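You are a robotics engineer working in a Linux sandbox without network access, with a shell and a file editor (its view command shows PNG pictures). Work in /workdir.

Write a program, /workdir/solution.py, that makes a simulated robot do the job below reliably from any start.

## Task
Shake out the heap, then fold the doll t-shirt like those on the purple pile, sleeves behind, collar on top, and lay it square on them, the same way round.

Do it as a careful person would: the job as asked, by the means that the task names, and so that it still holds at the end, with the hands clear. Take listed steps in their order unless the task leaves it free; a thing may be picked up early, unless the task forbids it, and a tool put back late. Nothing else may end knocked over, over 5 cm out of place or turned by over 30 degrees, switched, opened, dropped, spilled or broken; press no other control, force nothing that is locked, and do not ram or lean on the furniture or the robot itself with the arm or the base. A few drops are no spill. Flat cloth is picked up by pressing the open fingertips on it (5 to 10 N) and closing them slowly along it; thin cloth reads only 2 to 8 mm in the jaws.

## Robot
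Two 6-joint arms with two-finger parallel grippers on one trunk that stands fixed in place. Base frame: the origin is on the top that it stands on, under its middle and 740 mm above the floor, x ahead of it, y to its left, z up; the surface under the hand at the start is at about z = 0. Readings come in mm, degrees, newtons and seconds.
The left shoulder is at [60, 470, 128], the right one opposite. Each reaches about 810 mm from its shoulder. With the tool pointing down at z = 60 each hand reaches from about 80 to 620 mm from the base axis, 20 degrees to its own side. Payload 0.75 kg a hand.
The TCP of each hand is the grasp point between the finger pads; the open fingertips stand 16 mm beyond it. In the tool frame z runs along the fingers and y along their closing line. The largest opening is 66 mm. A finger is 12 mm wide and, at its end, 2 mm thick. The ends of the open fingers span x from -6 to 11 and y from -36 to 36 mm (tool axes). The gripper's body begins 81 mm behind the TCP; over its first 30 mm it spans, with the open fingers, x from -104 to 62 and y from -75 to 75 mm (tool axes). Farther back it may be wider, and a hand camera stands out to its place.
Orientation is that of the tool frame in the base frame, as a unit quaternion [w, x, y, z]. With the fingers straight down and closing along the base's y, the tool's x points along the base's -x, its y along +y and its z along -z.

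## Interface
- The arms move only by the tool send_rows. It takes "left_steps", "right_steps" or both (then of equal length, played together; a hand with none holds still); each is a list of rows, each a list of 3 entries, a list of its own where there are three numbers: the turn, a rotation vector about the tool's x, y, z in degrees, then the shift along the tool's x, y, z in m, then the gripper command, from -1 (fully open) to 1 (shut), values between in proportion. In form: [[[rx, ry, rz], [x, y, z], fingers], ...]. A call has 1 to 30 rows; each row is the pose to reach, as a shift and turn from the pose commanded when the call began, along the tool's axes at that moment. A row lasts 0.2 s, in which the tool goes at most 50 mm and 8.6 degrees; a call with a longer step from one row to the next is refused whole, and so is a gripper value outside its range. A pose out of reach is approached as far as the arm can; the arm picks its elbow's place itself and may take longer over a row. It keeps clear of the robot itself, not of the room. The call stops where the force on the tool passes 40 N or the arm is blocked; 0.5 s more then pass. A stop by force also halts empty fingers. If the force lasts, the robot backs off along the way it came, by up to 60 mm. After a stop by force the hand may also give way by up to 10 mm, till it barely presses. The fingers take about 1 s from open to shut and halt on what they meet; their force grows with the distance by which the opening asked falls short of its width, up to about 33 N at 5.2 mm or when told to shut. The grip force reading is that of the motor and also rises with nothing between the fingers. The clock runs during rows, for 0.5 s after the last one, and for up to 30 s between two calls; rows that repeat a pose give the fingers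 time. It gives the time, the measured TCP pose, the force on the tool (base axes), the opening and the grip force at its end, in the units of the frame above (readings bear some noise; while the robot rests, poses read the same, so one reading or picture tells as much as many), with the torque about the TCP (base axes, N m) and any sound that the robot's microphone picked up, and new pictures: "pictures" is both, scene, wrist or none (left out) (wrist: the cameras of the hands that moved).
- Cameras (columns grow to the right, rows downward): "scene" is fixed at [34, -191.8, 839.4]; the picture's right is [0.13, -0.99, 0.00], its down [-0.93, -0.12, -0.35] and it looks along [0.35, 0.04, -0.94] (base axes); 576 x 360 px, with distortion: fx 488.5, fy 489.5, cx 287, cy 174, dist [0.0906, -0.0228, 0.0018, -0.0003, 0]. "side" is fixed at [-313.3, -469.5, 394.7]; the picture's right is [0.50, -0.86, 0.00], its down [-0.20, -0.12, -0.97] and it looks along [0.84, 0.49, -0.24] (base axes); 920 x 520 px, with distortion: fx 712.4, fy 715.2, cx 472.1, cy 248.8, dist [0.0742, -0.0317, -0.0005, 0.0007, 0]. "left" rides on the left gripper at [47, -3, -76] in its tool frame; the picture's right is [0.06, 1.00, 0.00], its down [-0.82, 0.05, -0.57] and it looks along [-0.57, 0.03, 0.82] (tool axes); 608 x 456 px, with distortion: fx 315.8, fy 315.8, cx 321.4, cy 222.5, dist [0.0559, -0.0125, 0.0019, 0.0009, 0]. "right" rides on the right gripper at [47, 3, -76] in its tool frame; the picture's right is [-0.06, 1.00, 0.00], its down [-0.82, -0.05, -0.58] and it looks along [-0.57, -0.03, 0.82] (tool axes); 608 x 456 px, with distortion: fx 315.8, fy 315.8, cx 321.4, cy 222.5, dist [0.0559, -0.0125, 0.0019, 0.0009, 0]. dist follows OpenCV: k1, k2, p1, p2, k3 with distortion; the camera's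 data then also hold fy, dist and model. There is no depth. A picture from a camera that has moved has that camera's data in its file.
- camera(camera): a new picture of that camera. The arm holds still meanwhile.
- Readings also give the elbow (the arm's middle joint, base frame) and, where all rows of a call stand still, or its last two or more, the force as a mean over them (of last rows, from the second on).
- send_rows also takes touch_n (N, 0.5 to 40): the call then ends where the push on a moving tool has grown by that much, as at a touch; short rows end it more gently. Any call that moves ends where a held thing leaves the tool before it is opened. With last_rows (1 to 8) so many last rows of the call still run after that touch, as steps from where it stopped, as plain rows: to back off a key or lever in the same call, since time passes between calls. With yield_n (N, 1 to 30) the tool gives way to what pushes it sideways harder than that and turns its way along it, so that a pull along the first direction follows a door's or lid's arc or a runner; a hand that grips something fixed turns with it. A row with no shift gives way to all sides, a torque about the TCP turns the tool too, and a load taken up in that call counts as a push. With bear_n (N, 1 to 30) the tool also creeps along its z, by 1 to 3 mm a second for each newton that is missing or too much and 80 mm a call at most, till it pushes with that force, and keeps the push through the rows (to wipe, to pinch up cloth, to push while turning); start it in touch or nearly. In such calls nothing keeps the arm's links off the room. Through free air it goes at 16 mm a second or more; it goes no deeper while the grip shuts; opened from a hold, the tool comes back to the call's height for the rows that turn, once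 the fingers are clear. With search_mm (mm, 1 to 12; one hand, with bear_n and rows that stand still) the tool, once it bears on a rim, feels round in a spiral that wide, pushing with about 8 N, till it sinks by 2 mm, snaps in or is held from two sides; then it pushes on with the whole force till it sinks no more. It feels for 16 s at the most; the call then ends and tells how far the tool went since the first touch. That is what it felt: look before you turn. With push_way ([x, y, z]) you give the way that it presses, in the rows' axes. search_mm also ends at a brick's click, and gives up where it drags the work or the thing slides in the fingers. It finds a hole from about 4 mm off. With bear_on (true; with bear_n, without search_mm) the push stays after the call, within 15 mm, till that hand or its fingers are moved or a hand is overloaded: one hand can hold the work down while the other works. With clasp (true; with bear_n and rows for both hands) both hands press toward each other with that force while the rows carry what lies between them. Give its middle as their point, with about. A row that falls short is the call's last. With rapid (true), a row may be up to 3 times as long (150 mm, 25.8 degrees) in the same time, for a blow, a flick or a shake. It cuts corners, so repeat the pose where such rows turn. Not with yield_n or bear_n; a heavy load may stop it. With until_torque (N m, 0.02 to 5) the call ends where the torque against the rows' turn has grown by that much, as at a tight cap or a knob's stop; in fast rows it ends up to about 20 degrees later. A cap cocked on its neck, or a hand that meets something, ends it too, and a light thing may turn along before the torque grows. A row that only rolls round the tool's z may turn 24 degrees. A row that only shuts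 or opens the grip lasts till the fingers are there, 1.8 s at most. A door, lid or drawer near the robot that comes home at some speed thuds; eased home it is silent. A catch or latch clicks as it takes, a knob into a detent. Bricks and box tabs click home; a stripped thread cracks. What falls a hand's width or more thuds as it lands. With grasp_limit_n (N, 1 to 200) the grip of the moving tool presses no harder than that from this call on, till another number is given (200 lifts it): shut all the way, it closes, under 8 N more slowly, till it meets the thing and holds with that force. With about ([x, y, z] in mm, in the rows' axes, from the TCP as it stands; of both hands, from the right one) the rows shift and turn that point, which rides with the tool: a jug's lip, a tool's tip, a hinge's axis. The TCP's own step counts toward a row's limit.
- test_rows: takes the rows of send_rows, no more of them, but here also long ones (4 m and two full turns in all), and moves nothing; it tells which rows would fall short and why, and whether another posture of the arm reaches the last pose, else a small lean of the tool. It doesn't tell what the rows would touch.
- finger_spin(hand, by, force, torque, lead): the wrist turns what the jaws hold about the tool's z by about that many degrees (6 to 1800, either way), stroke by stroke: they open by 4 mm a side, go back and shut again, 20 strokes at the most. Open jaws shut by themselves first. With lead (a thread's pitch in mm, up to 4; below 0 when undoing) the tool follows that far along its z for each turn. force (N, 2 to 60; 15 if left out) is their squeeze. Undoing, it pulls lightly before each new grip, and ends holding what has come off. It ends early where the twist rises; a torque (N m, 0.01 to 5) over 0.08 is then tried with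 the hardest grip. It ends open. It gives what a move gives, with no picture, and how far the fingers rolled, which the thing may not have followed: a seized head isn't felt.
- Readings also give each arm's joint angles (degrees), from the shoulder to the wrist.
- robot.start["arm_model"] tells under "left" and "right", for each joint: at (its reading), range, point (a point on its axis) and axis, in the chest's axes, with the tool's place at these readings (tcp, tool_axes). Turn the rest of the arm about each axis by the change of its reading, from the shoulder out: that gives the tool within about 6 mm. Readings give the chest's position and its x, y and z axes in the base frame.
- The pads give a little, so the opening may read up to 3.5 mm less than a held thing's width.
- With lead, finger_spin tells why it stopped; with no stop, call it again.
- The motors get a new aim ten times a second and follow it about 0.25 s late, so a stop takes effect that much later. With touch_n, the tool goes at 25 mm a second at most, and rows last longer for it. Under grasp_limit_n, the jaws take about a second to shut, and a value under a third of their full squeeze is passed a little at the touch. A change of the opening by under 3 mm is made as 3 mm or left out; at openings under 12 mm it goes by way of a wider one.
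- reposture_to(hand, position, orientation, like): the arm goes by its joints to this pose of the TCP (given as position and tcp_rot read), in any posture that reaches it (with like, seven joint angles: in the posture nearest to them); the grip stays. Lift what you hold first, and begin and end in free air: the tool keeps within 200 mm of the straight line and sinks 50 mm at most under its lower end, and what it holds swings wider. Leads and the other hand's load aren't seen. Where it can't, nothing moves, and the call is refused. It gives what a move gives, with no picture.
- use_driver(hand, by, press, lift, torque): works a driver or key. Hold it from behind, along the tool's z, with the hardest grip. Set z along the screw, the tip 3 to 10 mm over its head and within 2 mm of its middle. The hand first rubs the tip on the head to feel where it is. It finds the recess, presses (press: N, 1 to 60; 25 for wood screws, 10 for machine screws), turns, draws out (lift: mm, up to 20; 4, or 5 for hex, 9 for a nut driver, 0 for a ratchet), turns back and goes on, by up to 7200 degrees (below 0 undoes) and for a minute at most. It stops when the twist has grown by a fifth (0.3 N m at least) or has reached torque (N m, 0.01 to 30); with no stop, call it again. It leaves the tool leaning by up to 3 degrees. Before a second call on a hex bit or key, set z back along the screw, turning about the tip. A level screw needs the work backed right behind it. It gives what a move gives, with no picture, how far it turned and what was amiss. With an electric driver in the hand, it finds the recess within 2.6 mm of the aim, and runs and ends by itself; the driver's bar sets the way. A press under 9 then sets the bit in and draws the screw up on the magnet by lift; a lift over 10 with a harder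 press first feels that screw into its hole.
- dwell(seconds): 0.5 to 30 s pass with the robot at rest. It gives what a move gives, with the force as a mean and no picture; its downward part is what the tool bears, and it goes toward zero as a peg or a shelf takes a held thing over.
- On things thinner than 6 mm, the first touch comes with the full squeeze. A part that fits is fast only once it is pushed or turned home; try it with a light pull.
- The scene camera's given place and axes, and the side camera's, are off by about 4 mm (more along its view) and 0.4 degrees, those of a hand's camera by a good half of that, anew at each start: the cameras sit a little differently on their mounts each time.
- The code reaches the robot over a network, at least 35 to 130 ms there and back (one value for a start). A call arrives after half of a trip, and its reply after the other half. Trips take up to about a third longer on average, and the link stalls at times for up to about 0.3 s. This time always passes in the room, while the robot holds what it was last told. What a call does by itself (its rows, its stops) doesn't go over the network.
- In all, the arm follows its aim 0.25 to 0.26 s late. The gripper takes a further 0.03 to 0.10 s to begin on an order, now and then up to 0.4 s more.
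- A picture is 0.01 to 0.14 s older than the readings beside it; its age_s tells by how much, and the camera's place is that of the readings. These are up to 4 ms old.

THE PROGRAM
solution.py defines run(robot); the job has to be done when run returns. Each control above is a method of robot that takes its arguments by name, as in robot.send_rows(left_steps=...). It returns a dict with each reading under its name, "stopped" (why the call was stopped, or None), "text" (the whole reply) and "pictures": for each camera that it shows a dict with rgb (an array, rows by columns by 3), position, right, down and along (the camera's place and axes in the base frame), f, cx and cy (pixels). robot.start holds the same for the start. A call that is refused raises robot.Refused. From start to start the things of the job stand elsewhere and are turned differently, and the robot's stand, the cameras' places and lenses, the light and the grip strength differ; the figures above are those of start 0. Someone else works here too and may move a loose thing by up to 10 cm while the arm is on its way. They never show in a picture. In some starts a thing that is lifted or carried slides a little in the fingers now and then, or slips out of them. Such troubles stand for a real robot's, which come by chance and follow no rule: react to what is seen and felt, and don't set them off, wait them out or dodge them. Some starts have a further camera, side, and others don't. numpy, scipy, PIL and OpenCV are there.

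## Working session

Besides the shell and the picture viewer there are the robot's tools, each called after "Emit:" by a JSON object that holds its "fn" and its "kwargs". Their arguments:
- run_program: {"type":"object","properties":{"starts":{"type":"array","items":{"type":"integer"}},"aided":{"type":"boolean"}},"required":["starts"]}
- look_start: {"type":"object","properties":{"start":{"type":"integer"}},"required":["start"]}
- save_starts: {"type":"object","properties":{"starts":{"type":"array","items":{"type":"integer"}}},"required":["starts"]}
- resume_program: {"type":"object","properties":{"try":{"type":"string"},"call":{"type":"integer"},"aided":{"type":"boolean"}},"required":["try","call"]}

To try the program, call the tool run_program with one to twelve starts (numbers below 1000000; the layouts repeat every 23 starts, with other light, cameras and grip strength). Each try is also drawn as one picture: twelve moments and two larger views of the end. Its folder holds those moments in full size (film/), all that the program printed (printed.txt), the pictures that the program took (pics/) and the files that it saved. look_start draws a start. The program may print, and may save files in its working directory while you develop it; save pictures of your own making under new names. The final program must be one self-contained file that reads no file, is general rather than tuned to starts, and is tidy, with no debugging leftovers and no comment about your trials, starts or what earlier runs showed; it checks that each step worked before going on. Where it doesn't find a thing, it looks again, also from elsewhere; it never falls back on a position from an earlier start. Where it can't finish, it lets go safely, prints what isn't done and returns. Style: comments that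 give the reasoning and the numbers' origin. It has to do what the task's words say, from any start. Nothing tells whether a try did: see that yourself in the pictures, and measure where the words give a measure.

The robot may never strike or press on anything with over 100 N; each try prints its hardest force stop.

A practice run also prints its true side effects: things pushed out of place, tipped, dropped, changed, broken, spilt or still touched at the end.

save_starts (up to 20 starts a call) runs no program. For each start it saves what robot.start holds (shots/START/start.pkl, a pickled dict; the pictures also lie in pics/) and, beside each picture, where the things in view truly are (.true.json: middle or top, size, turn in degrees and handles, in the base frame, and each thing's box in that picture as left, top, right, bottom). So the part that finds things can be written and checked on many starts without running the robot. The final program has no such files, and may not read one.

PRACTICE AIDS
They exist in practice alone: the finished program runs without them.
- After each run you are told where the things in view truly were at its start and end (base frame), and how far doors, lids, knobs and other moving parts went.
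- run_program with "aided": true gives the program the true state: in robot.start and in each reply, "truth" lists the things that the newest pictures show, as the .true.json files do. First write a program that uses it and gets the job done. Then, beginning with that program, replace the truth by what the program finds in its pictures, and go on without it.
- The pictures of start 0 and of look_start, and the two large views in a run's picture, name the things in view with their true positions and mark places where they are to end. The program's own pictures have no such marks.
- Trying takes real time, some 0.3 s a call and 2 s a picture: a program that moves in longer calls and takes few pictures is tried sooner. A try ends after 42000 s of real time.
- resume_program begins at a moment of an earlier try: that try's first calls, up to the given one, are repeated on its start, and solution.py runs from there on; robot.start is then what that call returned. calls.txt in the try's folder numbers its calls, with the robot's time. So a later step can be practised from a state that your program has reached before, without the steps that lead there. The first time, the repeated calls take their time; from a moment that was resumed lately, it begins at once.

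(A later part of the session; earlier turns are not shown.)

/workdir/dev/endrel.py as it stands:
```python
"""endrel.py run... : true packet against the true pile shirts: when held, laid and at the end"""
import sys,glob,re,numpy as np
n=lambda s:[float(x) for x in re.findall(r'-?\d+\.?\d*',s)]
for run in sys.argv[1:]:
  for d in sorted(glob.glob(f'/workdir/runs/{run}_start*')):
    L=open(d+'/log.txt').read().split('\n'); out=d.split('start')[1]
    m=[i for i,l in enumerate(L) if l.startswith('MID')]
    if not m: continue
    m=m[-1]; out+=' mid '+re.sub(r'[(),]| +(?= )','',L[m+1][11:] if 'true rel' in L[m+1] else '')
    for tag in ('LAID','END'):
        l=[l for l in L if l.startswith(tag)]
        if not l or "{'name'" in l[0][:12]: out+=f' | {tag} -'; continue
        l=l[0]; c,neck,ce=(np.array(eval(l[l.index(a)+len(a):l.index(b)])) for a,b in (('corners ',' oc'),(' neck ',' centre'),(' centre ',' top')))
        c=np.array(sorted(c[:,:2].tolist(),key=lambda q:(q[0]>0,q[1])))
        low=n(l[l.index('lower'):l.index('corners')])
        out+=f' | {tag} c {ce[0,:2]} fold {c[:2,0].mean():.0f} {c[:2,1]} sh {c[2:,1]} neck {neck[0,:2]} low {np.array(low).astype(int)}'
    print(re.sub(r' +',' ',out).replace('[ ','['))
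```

```bash
cd /workdir && diff dev/main.py dev/main_041.py && echo same && wc -l solution.py dev/main.py
```

```text
same
  1226 solution.py
  1187 dev/main.py
  2413 total
```

Emit:
{"fn": "run_program", "kwargs": {"starts": [205,13,17,127,133,203,200,154,16,209,212,213], "aided": true}}

```text
start 205: the program ran to its end; ended at 253 s after 127 calls; force stops 0; side effects: none; picture: runs/041_start205/film.png
truly, at the start (base frame, mm): purple doll t-shirt middle [416.0, -178.0, 21.0], its own corners (two of the hem, then the upper outer ends) [[341.0, -246.0, 2.0], [394.0, -240.0, 21.0], [494.0, -273.0, 3.0], [395.0, -81.0, 1.0]], the middle of its top edge [496.0, -222.0, 8.0], 27% lying open; scrap tray middle [285.0, 200.0, 11.0], turned -86.0 degrees; folded doll t-shirt middle [393.0, -378.0, 30.0], turned -109.0 degrees; folded doll t-shirt middle [401.0, -383.0, 10.0], turned -112.0 degrees
truly, at the end (base frame, mm): purple doll t-shirt middle [375.0, -372.0, 51.0], its own corners (two of the hem, then the upper outer ends) [[461.0, -354.0, 44.0], [411.0, -429.0, 50.0], [422.0, -391.0, 46.0], [386.0, -413.0, 52.0]], the middle of its top edge [463.0, -409.0, 42.0], 31% lying open; scrap tray middle [285.0, 200.0, 11.0], turned -86.0 degrees; leaflet middle [639.0, 335.0, 133.0], turned -90.0 degrees; folded doll t-shirt middle [392.0, -374.0, 30.0], turned -115.0 degrees; folded doll t-shirt middle [387.0, -379.0, 10.0], turned -110.0 degrees
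The shirt lies folded on the pile.

start 13: the program ran to its end; ended at 251 s after 131 calls; force stops 0; side effects: none; picture: runs/041_start13/film.png
truly, at the start (base frame, mm): purple doll t-shirt middle [307.0, -136.0, 21.0], its own corners (two of the hem, then the upper outer ends) [[258.0, -223.0, 2.0], [306.0, -201.0, 21.0], [411.0, -202.0, 3.0], [257.0, -50.0, 1.0]], the middle of its top edge [397.0, -153.0, 8.0], 26% lying open; blue eye middle [314.0, 353.0, 64.0], turned -90.0 degrees; folded doll t-shirt middle [430.0, -455.0, 30.0], turned -65.0 degrees; blue eye middle [314.0, 317.0, 64.0], turned -90.0 degrees; folded doll t-shirt middle [436.0, -443.0, 10.0], turned -67.0 degrees; leaflet middle [589.0, 335.0, 133.0], turned -90.0 degrees; scrap tray middle [235.0, 200.0, 11.0], turned -86.0 degrees
truly, at the end (base frame, mm): purple doll t-shirt middle [416.0, -469.0, 54.0], its own corners (two of the hem, then the upper outer ends) [[460.0, -397.0, 47.0], [488.0, -448.0, 43.0], [441.0, -426.0, 48.0], [450.0, -478.0, 52.0]], the middle of its top edge [498.0, -424.0, 50.0], 26% lying open; blue eye middle [314.0, 353.0, 64.0], turned -90.0 degrees; blue eye middle [314.0, 317.0, 64.0], turned -90.0 degrees; scrap tray middle [235.0, 200.0, 11.0], turned -86.0 degrees; leaflet middle [589.0, 335.0, 133.0], turned -90.0 degrees; folded doll t-shirt middle [418.0, -455.0, 30.0], turned -67.0 degrees; folded doll t-shirt middle [429.0, -445.0, 10.0], turned -65.0 degrees
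The shirt lies folded on the pile.

start 17: the program ran to its end; ended at 228 s after 113 calls; force stops 0; side effects: none; picture: runs/041_start17/film.png
truly, at the start (base frame, mm): purple doll t-shirt middle [285.0, -181.0, 21.0], its own corners (two of the hem, then the upper outer ends) [[215.0, -253.0, 2.0], [266.0, -244.0, 21.0], [368.0, -272.0, 3.0], [258.0, -85.0, 1.0]], the middle of its top edge [368.0, -220.0, 8.0], 27% lying open; blue eye middle [314.0, 353.0, 64.0], turned -90.0 degrees; folded doll t-shirt middle [312.0, -421.0, 30.0], turned -98.0 degrees; blue eye middle [314.0, 317.0, 64.0], turned -90.0 degrees; folded doll t-shirt middle [320.0, -426.0, 10.0], turned -101.0 degrees; leaflet middle [589.0, 335.0, 133.0], turned -90.0 degrees; scrap tray middle [235.0, 200.0, 11.0], turned -86.0 degrees
truly, at the end (base frame, mm): purple doll t-shirt middle [289.0, -425.0, 52.0], its own corners (two of the hem, then the upper outer ends) [[369.0, -401.0, 54.0], [333.0, -471.0, 50.0], [348.0, -448.0, 47.0], [313.0, -459.0, 54.0]], the middle of its top edge [378.0, -438.0, 42.0], 31% lying open; blue eye middle [314.0, 353.0, 64.0], turned -90.0 degrees; blue eye middle [314.0, 317.0, 64.0], turned -90.0 degrees; scrap tray middle [235.0, 200.0, 11.0], turned -86.0 degrees; leaflet middle [589.0, 335.0, 133.0], turned -90.0 degrees; folded doll t-shirt middle [304.0, -418.0, 30.0], turned -101.0 degrees; folded doll t-shirt middle [311.0, -427.0, 10.0], turned -101.0 degrees
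The shirt lies folded on the pile.

start 127: the program ran to its end; ended at 226 s after 125 calls; force stops 0; side effects: none; picture: runs/041_start127/film.png
truly, at the start (base frame, mm): purple doll t-shirt middle [354.0, -100.0, 21.0], its own corners (two of the hem, then the upper outer ends) [[279.0, -167.0, 2.0], [331.0, -162.0, 21.0], [431.0, -196.0, 3.0], [334.0, -3.0, 1.0]], the middle of its top edge [434.0, -145.0, 8.0], 27% lying open; folded doll t-shirt middle [346.0, -471.0, 30.0], turned -79.0 degrees; folded doll t-shirt middle [355.0, -459.0, 10.0], turned -81.0 degrees; scrap tray middle [235.0, 200.0, 11.0], turned -86.0 degrees
truly, at the end (base frame, mm): purple doll t-shirt middle [342.0, -478.0, 52.0], its own corners (two of the hem, then the upper outer ends) [[413.0, -431.0, 48.0], [403.0, -489.0, 50.0], [391.0, -467.0, 45.0], [377.0, -515.0, 61.0]], the middle of its top edge [434.0, -467.0, 42.0], 30% lying open; scrap tray middle [235.0, 200.0, 11.0], turned -86.0 degrees; leaflet middle [589.0, 335.0, 133.0], turned -90.0 degrees; folded doll t-shirt middle [358.0, -472.0, 30.0], turned -86.0 degrees; folded doll t-shirt middle [372.0, -466.0, 10.0], turned -87.0 degrees
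The shirt lies folded on the pile.

start 133: the program ran to its end; ended at 224 s after 117 calls; force stops 0; side effects: none; picture: runs/041_start133/film.png
truly, at the start (base frame, mm): purple doll t-shirt middle [368.0, -197.0, 21.0], its own corners (two of the hem, then the upper outer ends) [[308.0, -277.0, 2.0], [358.0, -261.0, 21.0], [463.0, -275.0, 3.0], [329.0, -105.0, 1.0]], the middle of its top edge [455.0, -224.0, 8.0], 26% lying open; folded doll t-shirt middle [418.0, -426.0, 30.0], turned -80.0 degrees; scrap tray middle [235.0, 200.0, 11.0], turned -86.0 degrees; folded doll t-shirt middle [427.0, -415.0, 10.0], turned -83.0 degrees
truly, at the end (base frame, mm): purple doll t-shirt middle [417.0, -426.0, 52.0], its own corners (two of the hem, then the upper outer ends) [[476.0, -371.0, 48.0], [484.0, -452.0, 47.0], [445.0, -384.0, 48.0], [458.0, -446.0, 53.0]], the middle of its top edge [511.0, -404.0, 43.0], 30% lying open; scrap tray middle [235.0, 200.0, 11.0], turned -86.0 degrees; leaflet middle [589.0, 335.0, 133.0], turned -90.0 degrees; folded doll t-shirt middle [432.0, -420.0, 30.0], turned -80.0 degrees; folded doll t-shirt middle [441.0, -410.0, 10.0], turned -80.0 degrees
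The shirt lies folded on the pile.

start 203: the program ran to its end; ended at 243 s after 125 calls; force stops 0; side effects: none; picture: runs/041_start203/film.png
truly, at the start (base frame, mm): purple doll t-shirt middle [358.0, -210.0, 21.0], its own corners (two of the hem, then the upper outer ends) [[308.0, -297.0, 2.0], [356.0, -275.0, 21.0], [462.0, -276.0, 3.0], [309.0, -123.0, 1.0]], the middle of its top edge [448.0, -227.0, 8.0], 27% lying open; blue eye middle [314.0, 353.0, 64.0], turned -90.0 degrees; blue eye middle [314.0, 317.0, 64.0], turned -90.0 degrees; leaflet middle [589.0, 335.0, 133.0], turned -90.0 degrees; folded doll t-shirt middle [445.0, -480.0, 30.0], turned -62.0 degrees; folded doll t-shirt middle [449.0, -470.0, 10.0], turned -65.0 degrees; scrap tray middle [235.0, 200.0, 11.0], turned -86.0 degrees
truly, at the end (base frame, mm): purple doll t-shirt middle [443.0, -479.0, 53.0], its own corners (two of the hem, then the upper outer ends) [[487.0, -401.0, 49.0], [508.0, -468.0, 51.0], [462.0, -434.0, 46.0], [479.0, -489.0, 53.0]], the middle of its top edge [525.0, -433.0, 42.0], 29% lying open; blue eye middle [314.0, 353.0, 64.0], turned -90.0 degrees; blue eye middle [314.0, 317.0, 64.0], turned -90.0 degrees; scrap tray middle [235.0, 200.0, 11.0], turned -86.0 degrees; leaflet middle [589.0, 335.0, 133.0], turned -90.0 degrees; folded doll t-shirt middle [448.0, -468.0, 30.0], turned -67.0 degrees; folded doll t-shirt middle [465.0, -451.0, 10.0], turned -67.0 degrees
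The shirt lies folded on the pile.

start 200: the program ran to its end; ended at 248 s after 138 calls; force stops 0; side effects: none; picture: runs/041_start200/film.png
truly, at the start (base frame, mm): purple doll t-shirt middle [380.0, -126.0, 21.0], its own corners (two of the hem, then the upper outer ends) [[356.0, -224.0, 2.0], [396.0, -190.0, 21.0], [498.0, -162.0, 3.0], [308.0, -57.0, 1.0]], the middle of its top edge [471.0, -118.0, 8.0], 26% lying open; scrap tray middle [235.0, 200.0, 11.0], turned -86.0 degrees; folded doll t-shirt middle [386.0, -427.0, 30.0], turned -117.0 degrees; folded doll t-shirt middle [394.0, -429.0, 10.0], turned -120.0 degrees
truly, at the end (base frame, mm): purple doll t-shirt middle [368.0, -427.0, 52.0], its own corners (two of the hem, then the upper outer ends) [[451.0, -418.0, 50.0], [396.0, -482.0, 50.0], [398.0, -451.0, 46.0], [390.0, -467.0, 57.0]], the middle of its top edge [452.0, -474.0, 42.0], 31% lying open; scrap tray middle [235.0, 200.0, 11.0], turned -86.0 degrees; leaflet middle [589.0, 335.0, 133.0], turned -90.0 degrees; folded doll t-shirt middle [379.0, -424.0, 30.0], turned -124.0 degrees; folded doll t-shirt middle [374.0, -426.0, 10.0], turned -119.0 degrees
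The shirt lies folded on the pile.

start 154: the program ran to its end; ended at 247 s after 133 calls; force stops 0; side effects: none; picture: runs/041_start154/film.png
truly, at the start (base frame, mm): purple doll t-shirt middle [380.0, -126.0, 21.0], its own corners (two of the hem, then the upper outer ends) [[356.0, -224.0, 2.0], [396.0, -190.0, 21.0], [498.0, -162.0, 3.0], [308.0, -57.0, 1.0]], the middle of its top edge [471.0, -118.0, 8.0], 26% lying open; folded doll t-shirt middle [386.0, -427.0, 30.0], turned -117.0 degrees; blue eye middle [314.0, 353.0, 64.0], turned -90.0 degrees; folded doll t-shirt middle [394.0, -429.0, 10.0], turned -120.0 degrees; blue eye middle [314.0, 317.0, 64.0], turned -90.0 degrees; leaflet middle [589.0, 335.0, 133.0], turned -90.0 degrees; scrap tray middle [235.0, 200.0, 11.0], turned -86.0 degrees
truly, at the end (base frame, mm): purple doll t-shirt middle [364.0, -420.0, 51.0], its own corners (two of the hem, then the upper outer ends) [[446.0, -420.0, 46.0], [402.0, -476.0, 48.0], [425.0, -426.0, 48.0], [372.0, -466.0, 53.0]], the middle of its top edge [446.0, -469.0, 42.0], 30% lying open; blue eye middle [314.0, 353.0, 64.0], turned -90.0 degrees; blue eye middle [314.0, 317.0, 64.0], turned -90.0 degrees; scrap tray middle [235.0, 200.0, 11.0], turned -86.0 degrees; leaflet middle [589.0, 335.0, 133.0], turned -90.0 degrees; folded doll t-shirt middle [376.0, -421.0, 30.0], turned -121.0 degrees; folded doll t-shirt middle [372.0, -423.0, 10.0], turned -119.0 degrees
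The shirt lies folded on the pile.

start 16: the program ran to its end; ended at 244 s after 130 calls; force stops 0; side effects: none; picture: runs/041_start16/film.png
truly, at the start (base frame, mm): purple doll t-shirt middle [380.0, -126.0, 21.0], its own corners (two of the hem, then the upper outer ends) [[356.0, -224.0, 2.0], [396.0, -190.0, 21.0], [498.0, -161.0, 3.0], [308.0, -57.0, 1.0]], the middle of its top edge [471.0, -118.0, 8.0], 26% lying open; blue eye middle [314.0, 353.0, 64.0], turned -90.0 degrees; blue eye middle [314.0, 317.0, 64.0], turned -90.0 degrees; leaflet middle [589.0, 335.0, 133.0], turned -90.0 degrees; folded doll t-shirt middle [386.0, -427.0, 30.0], turned -117.0 degrees; folded doll t-shirt middle [394.0, -429.0, 10.0], turned -120.0 degrees; scrap tray middle [235.0, 200.0, 11.0], turned -86.0 degrees
truly, at the end (base frame, mm): purple doll t-shirt middle [376.0, -429.0, 53.0], its own corners (two of the hem, then the upper outer ends) [[469.0, -416.0, 48.0], [400.0, -497.0, 50.0], [378.0, -467.0, 46.0], [413.0, -434.0, 45.0]], the middle of its top edge [464.0, -471.0, 42.0], 31% lying open; blue eye middle [314.0, 353.0, 64.0], turned -90.0 degrees; blue eye middle [314.0, 317.0, 64.0], turned -90.0 degrees; scrap tray middle [235.0, 200.0, 11.0], turned -86.0 degrees; leaflet middle [589.0, 335.0, 133.0], turned -90.0 degrees; folded doll t-shirt middle [392.0, -428.0, 30.0], turned -120.0 degrees; folded doll t-shirt middle [386.0, -431.0, 10.0], turned -117.0 degrees
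The shirt lies folded on the pile.

start 209: the program ran to its end; ended at 223 s after 112 calls; force stops 0; side effects: none; picture: runs/041_start209/film.png
truly, at the start (base frame, mm): purple doll t-shirt middle [373.0, -123.0, 21.0], its own corners (two of the hem, then the upper outer ends) [[323.0, -210.0, 2.0], [371.0, -188.0, 21.0], [477.0, -189.0, 3.0], [323.0, -37.0, 1.0]], the middle of its top edge [463.0, -140.0, 8.0], 27% lying open; blue eye middle [314.0, 353.0, 64.0], turned -90.0 degrees; blue eye middle [314.0, 317.0, 64.0], turned -90.0 degrees; leaflet middle [589.0, 335.0, 133.0], turned -90.0 degrees; folded doll t-shirt middle [263.0, -432.0, 30.0], turned -84.0 degrees; folded doll t-shirt middle [273.0, -425.0, 10.0], turned -86.0 degrees; scrap tray middle [235.0, 200.0, 11.0], turned -86.0 degrees
truly, at the end (base frame, mm): purple doll t-shirt middle [266.0, -431.0, 52.0], its own corners (two of the hem, then the upper outer ends) [[328.0, -379.0, 49.0], [333.0, -448.0, 50.0], [307.0, -428.0, 45.0], [308.0, -457.0, 56.0]], the middle of its top edge [358.0, -422.0, 42.0], 30% lying open; blue eye middle [314.0, 353.0, 64.0], turned -90.0 degrees; blue eye middle [314.0, 317.0, 64.0], turned -90.0 degrees; scrap tray middle [235.0, 200.0, 11.0], turned -86.0 degrees; leaflet middle [589.0, 335.0, 133.0], turned -90.0 degrees; folded doll t-shirt middle [270.0, -427.0, 30.0], turned -87.0 degrees; folded doll t-shirt middle [285.0, -420.0, 10.0], turned -85.0 degrees
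The shirt lies folded on the pile.

start 212: the program ran to its end; ended at 238 s after 126 calls; force stops 0; side effects: none; picture: runs/041_start212/film.png
truly, at the start (base frame, mm): purple doll t-shirt middle [311.0, -184.0, 21.0], its own corners (two of the hem, then the upper outer ends) [[251.0, -264.0, 2.0], [301.0, -248.0, 21.0], [406.0, -262.0, 3.0], [272.0, -92.0, 1.0]], the middle of its top edge [398.0, -212.0, 8.0], 27% lying open; blue eye middle [314.0, 353.0, 64.0], turned -90.0 degrees; blue eye middle [314.0, 317.0, 64.0], turned -90.0 degrees; leaflet middle [589.0, 335.0, 133.0], turned -90.0 degrees; folded doll t-shirt middle [325.0, -430.0, 30.0], turned -92.0 degrees; folded doll t-shirt middle [333.0, -429.0, 10.0], turned -95.0 degrees; scrap tray middle [235.0, 200.0, 11.0], turned -86.0 degrees
truly, at the end (base frame, mm): purple doll t-shirt middle [327.0, -431.0, 53.0], its own corners (two of the hem, then the upper outer ends) [[389.0, -398.0, 47.0], [384.0, -454.0, 50.0], [359.0, -441.0, 48.0], [362.0, -454.0, 53.0]], the middle of its top edge [423.0, -429.0, 44.0], 30% lying open; blue eye middle [314.0, 353.0, 64.0], turned -90.0 degrees; blue eye middle [314.0, 317.0, 64.0], turned -90.0 degrees; scrap tray middle [235.0, 200.0, 11.0], turned -86.0 degrees; leaflet middle [589.0, 335.0, 133.0], turned -90.0 degrees; folded doll t-shirt middle [342.0, -427.0, 30.0], turned -89.0 degrees; folded doll t-shirt middle [361.0, -426.0, 10.0], turned -90.0 degrees
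The shirt lies folded on the pile.

start 213: the program ran to its end; ended at 232 s after 116 calls; force stops 0; side effects: none; picture: runs/041_start213/film.png
truly, at the start (base frame, mm): purple doll t-shirt middle [358.0, -202.0, 21.0], its own corners (two of the hem, then the upper outer ends) [[282.0, -268.0, 2.0], [334.0, -263.0, 21.0], [434.0, -299.0, 3.0], [339.0, -104.0, 1.0]], the middle of its top edge [437.0, -248.0, 8.0], 27% lying open; scrap tray middle [235.0, 200.0, 11.0], turned -86.0 degrees; folded doll t-shirt middle [392.0, -432.0, 30.0], turned -105.0 degrees; folded doll t-shirt middle [400.0, -438.0, 10.0], turned -108.0 degrees
truly, at the end (base frame, mm): purple doll t-shirt middle [372.0, -427.0, 51.0], its own corners (two of the hem, then the upper outer ends) [[459.0, -399.0, 47.0], [404.0, -488.0, 50.0], [424.0, -444.0, 47.0], [398.0, -458.0, 53.0]], the middle of its top edge [465.0, -451.0, 44.0], 32% lying open; blue eye middle [314.0, 317.0, 64.0], turned -90.0 degrees; scrap tray middle [235.0, 200.0, 11.0], turned -86.0 degrees; leaflet middle [589.0, 335.0, 133.0], turned -90.0 degrees; folded doll t-shirt middle [389.0, -422.0, 30.0], turned -111.0 degrees; folded doll t-shirt middle [385.0, -431.0, 10.0], turned -108.0 degrees
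The shirt lies folded on the pile.
```

```bash
cd /workdir && python3 dev/endrel.py 041; python3 dev/flare.py 041; for s in 205 13 17 127 133 203 200 154 16 209 212 213; do echo "== $s"; grep -E '^( band|MID|STEER|HELD|TOP|OVER|SLID|TROUBLE)' runs/041_start$s/log.txt | cut -c1-170; done; python3 dev/topv.py 041 205,13,17,127,133,203,200,154,16,209,212,213 0.8 4 last
```

```text
127 mid [[-12 -5 -4] [1 -5 0]] | LAID - | END c [-16 -5] fold -95 [-69 60] sh [-92 75] neck [76 0] low [14 5 -1]
13 mid [[-10 -4 -5] [3 -6 1]] | LAID - | END c [-7 -12] fold -84 [-80 42] sh [-71 65] neck [86 -3] low [14 5 2]
133 mid [[-2 -3 2] [7 -5 2]] | LAID - | END c [-16 -3] fold -98 [-68 59] sh [-72 84] neck [81 2] low [11 8 0]
154 mid [[-8 -2 0] [2 -4 1]] | LAID - | END c [-11 -5] fold -90 [-68 62] sh [-91 70] neck [85 -5] low [-2 -4 2]
16 mid [[-2 -8 0] [3 -10 1]] | LAID - | END c [-13 -9] fold -90 [-85 62] sh [-64 79] neck [84 -1] low [-4 -6 3]
17 mid [[-1 0 0] [8 -2 1]] | LAID - | END c [-13 -10] fold -88 [-71 68] sh [-110 79] neck [76 -6] low [9 -7 0]
200 mid [[-4 -4 -3] [10 -6 1]] | LAID - | END c [-7 -9] fold -86 [-80 64] sh [-76 80] neck [88 -1] low [-3 -4 5]
203 mid [[-22 -6 -4] [5 -8 -2]] | LAID - | END c [-9 -8] fold -86 [-84 51] sh [-71 75] neck [85 2] low [22 9 0]
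205 mid [[-3 -0 0] [4 -1 2]] | LAID - | END c [-16 -5] fold -91 [-82 68] sh [-95 74] neck [79 -2] low [-2 -7 5]
209 mid [[-12 -4 -3] [4 -4 0]] | LAID - | END c [-4 -4] fold -84 [-75 61] sh [-81 82] neck [88 0] low [15 6 2]
212 mid [[-22 7 0] [-1 2 1]] | LAID - | END c [-15 -4] fold -95 [-63 63] sh [-86 74] neck [81 -3] low [19 1 -1]
213 mid [[-10 2 0] [5 2 2]] | LAID - | END c [-14 -11] fold -94 [-83 68] sh [-92 81] neck [81 0] low [-1 -10 3]
127  strip [154, 145, 136] fold w 138 at (-103,1) -7deg | sh 65 -102 neck (63,-12) | hem +12 -19 a 48 30 | top 72 w 7.0 6.4
13  strip [142, 134, 135] fold w 119 at (-97,-12) -3deg | sh 57 -88 neck (71,-21) | hem +17 -16 a 55 54 | top 75 w 4.1 7.0
133  strip [149, 137, 139] fold w 127 at (-100,-9) 1deg | sh 94 -65 neck (77,11) | hem +25 -10 a 49 43 | top 69 w 4.9 6.1
154  strip [149, 136, 141] fold w 128 at (-105,-4) -2deg | sh 71 -89 neck (69,-7) | hem +18 -4 a 45 38 | top 71 w 4.9 6.7
16  strip [153, 154, 154] fold w 145 at (-94,-20) -1deg | sh 86 -64 neck (77,-1) | hem +37 15 a 60 36 | top 76 w 7.1 7.4
17  strip [155, 146, 143] fold w 140 at (-89,1) -6deg | sh 78 -110 neck (75,-6) | hem +0 -28 a 61 38 | top 74 w 4.8 6.5
200  strip [155, 142, 144] fold w 142 at (-91,-8) -2deg | sh 79 -86 neck (80,-11) | hem +12 -13 a 54 39 | top 71 w 8.0 7.0
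203  strip [152, 142, 137] fold w 135 at (-107,-16) 1deg | sh 78 -72 neck (60,1) | hem +30 3 a 45 32 | top 74 w 4.2 6.7
205  strip [165, 147, 147] fold w 142 at (-97,-4) -7deg | sh 69 -97 neck (73,-8) | hem +23 8 a 51 35 | top 70 w 6.8 6.5
209  strip [161, 142, 142] fold w 134 at (-96,-6) 0deg | sh 81 -83 neck (76,-2) | hem +26 -3 a 51 48 | top 70 w 6.4 6.4
212  strip [149, 134, 129] fold w 125 at (-117,6) -3deg | sh 74 -86 neck (58,-2) | hem +22 -10 a 25 19 | top 72 w 7.4 7.8
213  strip [166, 154, 151] fold w 149 at (-105,-2) -5deg | sh 88 -89 neck (68,6) | hem +24 -14 a 47 26 | top 72 w 5.3 6.6
== 205
 band -72.6 72.6 grips [ 1 45] [ -5 -49] mid 1.4 z 15.8 7.9 closed [([-3, 40]), ([ -2, -47])]
MID -6.5
STEER [101 -20 -10] 3.7 5.0
HELD pile [ 238 -202] 21.0 lower [([ 7, -1,  2])] corners [[-45, 67, 74], [-60, -80, 86], [67, -109, 43], [101, 52, 44]] oc [[82, 30, 45], [58, -52, 51], [54, -12, 47], [
TOP [91 -9 -2] 1.8 [-95 -98] [90 81] in [ 231 -205] 21.0
OVER -11.1
TOP [91 -2  0] 1.9 [-95 -94] [88 84] in [ 233 -204] 21.0
OVER -2.9
== 13
 band -66.4 66.4 grips [ 6 41] [  1 -44] mid -0.9 z 13.3 -0.5 closed [([-2, 36]), ([  2, -42])]
MID -8.2
STEER [ 98 -46  -9] 2.8 8.0
HELD pile [ 245 -210] 24.0 lower [([13, -0,  6])] corners [[-41, 57, 59], [-55, -73, 76], [90, -107, 45], [106, 35, 49]] oc [[92, 19, 44], [86, -38, 48], [61, 6, 48], [37
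TOP [ 89 -34  -6] 3.8 [-94 -93] [85 85] in [ 248 -203] 29.0
OVER -23.0
TOP [89 -4  4] 3.1 [-95 -78] [83 85] in [ 250 -202] 29.0
OVER -4.8
== 17
 band -72.9 72.9 grips [ 1 46] [ -4 -51] mid -1.2 z 10.2 3.0 closed [([-5, 41]), ([ -2, -49])]
MID -1.4
STEER [97  2  2] 3.4 -0.6
HELD pile [ 249 -194] 24.0 lower [([ 9, -2,  1])] corners [[-48, 79, 69], [-61, -76, 61], [72, -106, 45], [80, 81, 50]] oc [[76, 34, 53], [54, -43, 50], [64, -18, 47], [3
TOP [90  3  1] 2.8 [ -94 -103] [86 78] in [ 244 -196] 24.0
OVER 0.0
== 127
 band -71.6 71.6 grips [ 2 43] [ -0 -49] mid 0.0 z 9.9 -1.4 closed [([-0, 39]), ([  1, -47])]
MID -12.9
STEER [98  5  1] 3.3 -1.2
HELD pile [ 244 -206] 24.0 lower [([13,  1,  4])] corners [[-49, 69, 78], [-54, -70, 78], [90, -85, 43], [86, 83, 50]] oc [[79, 45, 48], [68, -14, 50], [57, 8, 45], [46, 
TOP [85  5  0] 2.3 [-97 -94] [84 78] in [ 239 -203] 28.0
OVER 0.0
== 133
 band -67.6 67.6 grips [ 3 43] [ -5 -48] mid 3.0 z 3.2 8.9 closed [([ 6, 39]), ([ -3, -46])]
MID -7.2
STEER [96  5  7] 3.1 -1.3
HELD pile [ 247 -193] 22.0 lower [([ 9, -2,  0])] corners [[-57, 66, 77], [-53, -73, 83], [101, -69, 41], [78, 90, 46]] oc [[71, 46, 47], [66, -35, 47], [39, 38, 48], [42
TOP [91  9  7] 1.7 [-95 -83] [93 86] in [ 236 -194] 20.0
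OVER 3.1
== 203
 band -70.3 70.3 grips [ 3 41] [ -2 -49] mid -4.4 z 11.8 7.2 closed [([-4, 36]), ([  1, -47])]
MID -21.5
STEER [106 -17  -3] 3.6 4.2
HELD pile [ 220 -214] 25.0 lower [([27, -1,  2])] corners [[-35, 60, 62], [-35, -81, 79], [111, -88, 54], [111, 63, 51]] oc [[107, 30, 49], [92, -35, 52], [67, 19, 51], [
TOP [ 92 -15  -3] 3.9 [-95 -83] [94 81] in [ 224 -205] 29.0
OVER -9.3
TOP [92 -8 -1] 3.5 [-94 -80] [94 81] in [ 224 -206] 29.0
OVER -5.3
== 200
 band -70.2 70.2 grips [ 3 39] [ -2 -46] mid 3.5 z 9.6 8.0 closed [([11, 38]), ([ -0, -44])]
MID -11.0
STEER [ 94 -31   1] 4.0 7.9
HELD pile [ 249 -204] 19.0 lower [([14, -2,  4])] corners [[-54, 64, 57], [-50, -78, 74], [102, -91, 48], [88, 72, 49]] oc [[75, 39, 49], [63, -42, 51], [49, -15, 50], [4
TOP [87 -7  1] 2.3 [-95 -96] [83 78] in [ 244 -202] 22.0
OVER -12.3
TOP [87 10  7] 2.0 [-95 -89] [87 78] in [ 245 -202] 22.0
OVER 0.0
== 154
 band -67.2 67.2 grips [ 5 40] [ -2 -46] mid 0.9 z 8.5 8.7 closed [([ 9, 37]), ([  0, -44])]
MID -8.0
STEER [100  -5  -3] 4.5 1.3
HELD pile [ 253 -196] 23.0 lower [([10, -2,  1])] corners [[-57, 67, 51], [-60, -70, 80], [86, -91, 49], [94, 65, 46]] oc [[74, 37, 45], [67, -32, 48], [60, 23, 49], [37,
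TOP [87 -7 -2] 2.3 [-95 -89] [85 80] in [ 251 -195] 23.0
OVER -8.1
TOP [89  1  1] 2.1 [-95 -87] [87 80] in [ 250 -195] 23.0
OVER -0.2
== 16
 band -76.5 76.5 grips [ 3 52] [ -4 -50] mid -4.5 z 8.8 7.8 closed [([ 3, 49]), ([ -1, -49])]
MID 0.0
STEER [105 -12   1] 3.3 2.9
HELD pile [ 236 -201] 21.0 lower [([ 5, -2,  1])] corners [[-59, 70, 66], [-64, -85, 79], [89, -80, 55], [78, 73, 54]] oc [[72, 42, 47], [51, -59, 51], [19, -45, 47], [33
TOP [90 -9  1] 3.6 [-95 -96] [88 82] in [ 232 -194] 21.0
OVER -14.9
TOP [87 11  8] 3.7 [-95 -87] [91 82] in [ 234 -193] 21.0
OVER 3.7
== 209
 band -70.1 70.1 grips [ 5 40] [ -1 -51] mid -1.7 z 10.0 3.5 closed [([-1, 34]), ([  2, -50])]
MID 0.0
STEER [101   1   1] 3.8 -0.3
HELD pile [ 216 -199] 18.0 lower [([16,  0,  3])] corners [[-54, 65, 66], [-40, -77, 67], [100, -78, 49], [87, 85, 50]] oc [[76, 48, 50], [78, -22, 50], [52, 0, 45], [53,
TOP [85  3  3] 2.2 [-94 -84] [82 82] in [ 227 -191] 21.0
OVER 0.6
== 212
 band -66.2 66.2 grips [ 2 37] [ -2 -48] mid -2.0 z 8.8 7.5 closed [([ 2, 33]), ([  0, -45])]
MID -14.7
STEER [ 90 -14   5] 4.3 3.5
HELD pile [ 213 -202] 26.0 lower [([21, -5,  1])] corners [[-47, 68, 59], [-44, -71, 59], [96, -88, 40], [102, 69, 42]] oc [[76, 25, 47], [68, -29, 50], [45, -15, 47], [4
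TOP [93 -7 -2] 3.8 [-95 -80] [92 80] in [ 221 -206] 26.0
OVER -4.7
== 213
 band -76.3 76.3 grips [ 1 46] [ -5 -56] mid -4.4 z 4.3 7.3 closed [([ 2, 42]), ([ -2, -55])]
MID -13.3
STEER [88 29  9] 3.6 -7.3
HELD pile [ 240 -190] 17.0 lower [([16, -1,  2])] corners [[-53, 72, 71], [-49, -83, 87], [104, -67, 42], [78, 99, 45]] oc [[71, 67, 47], [67, -35, 50], [63, 13, 47], [47
TOP [88  7  5] 2.3 [-95 -96] [88 83] in [ 234 -194] 17.0
OVER 0.0
```

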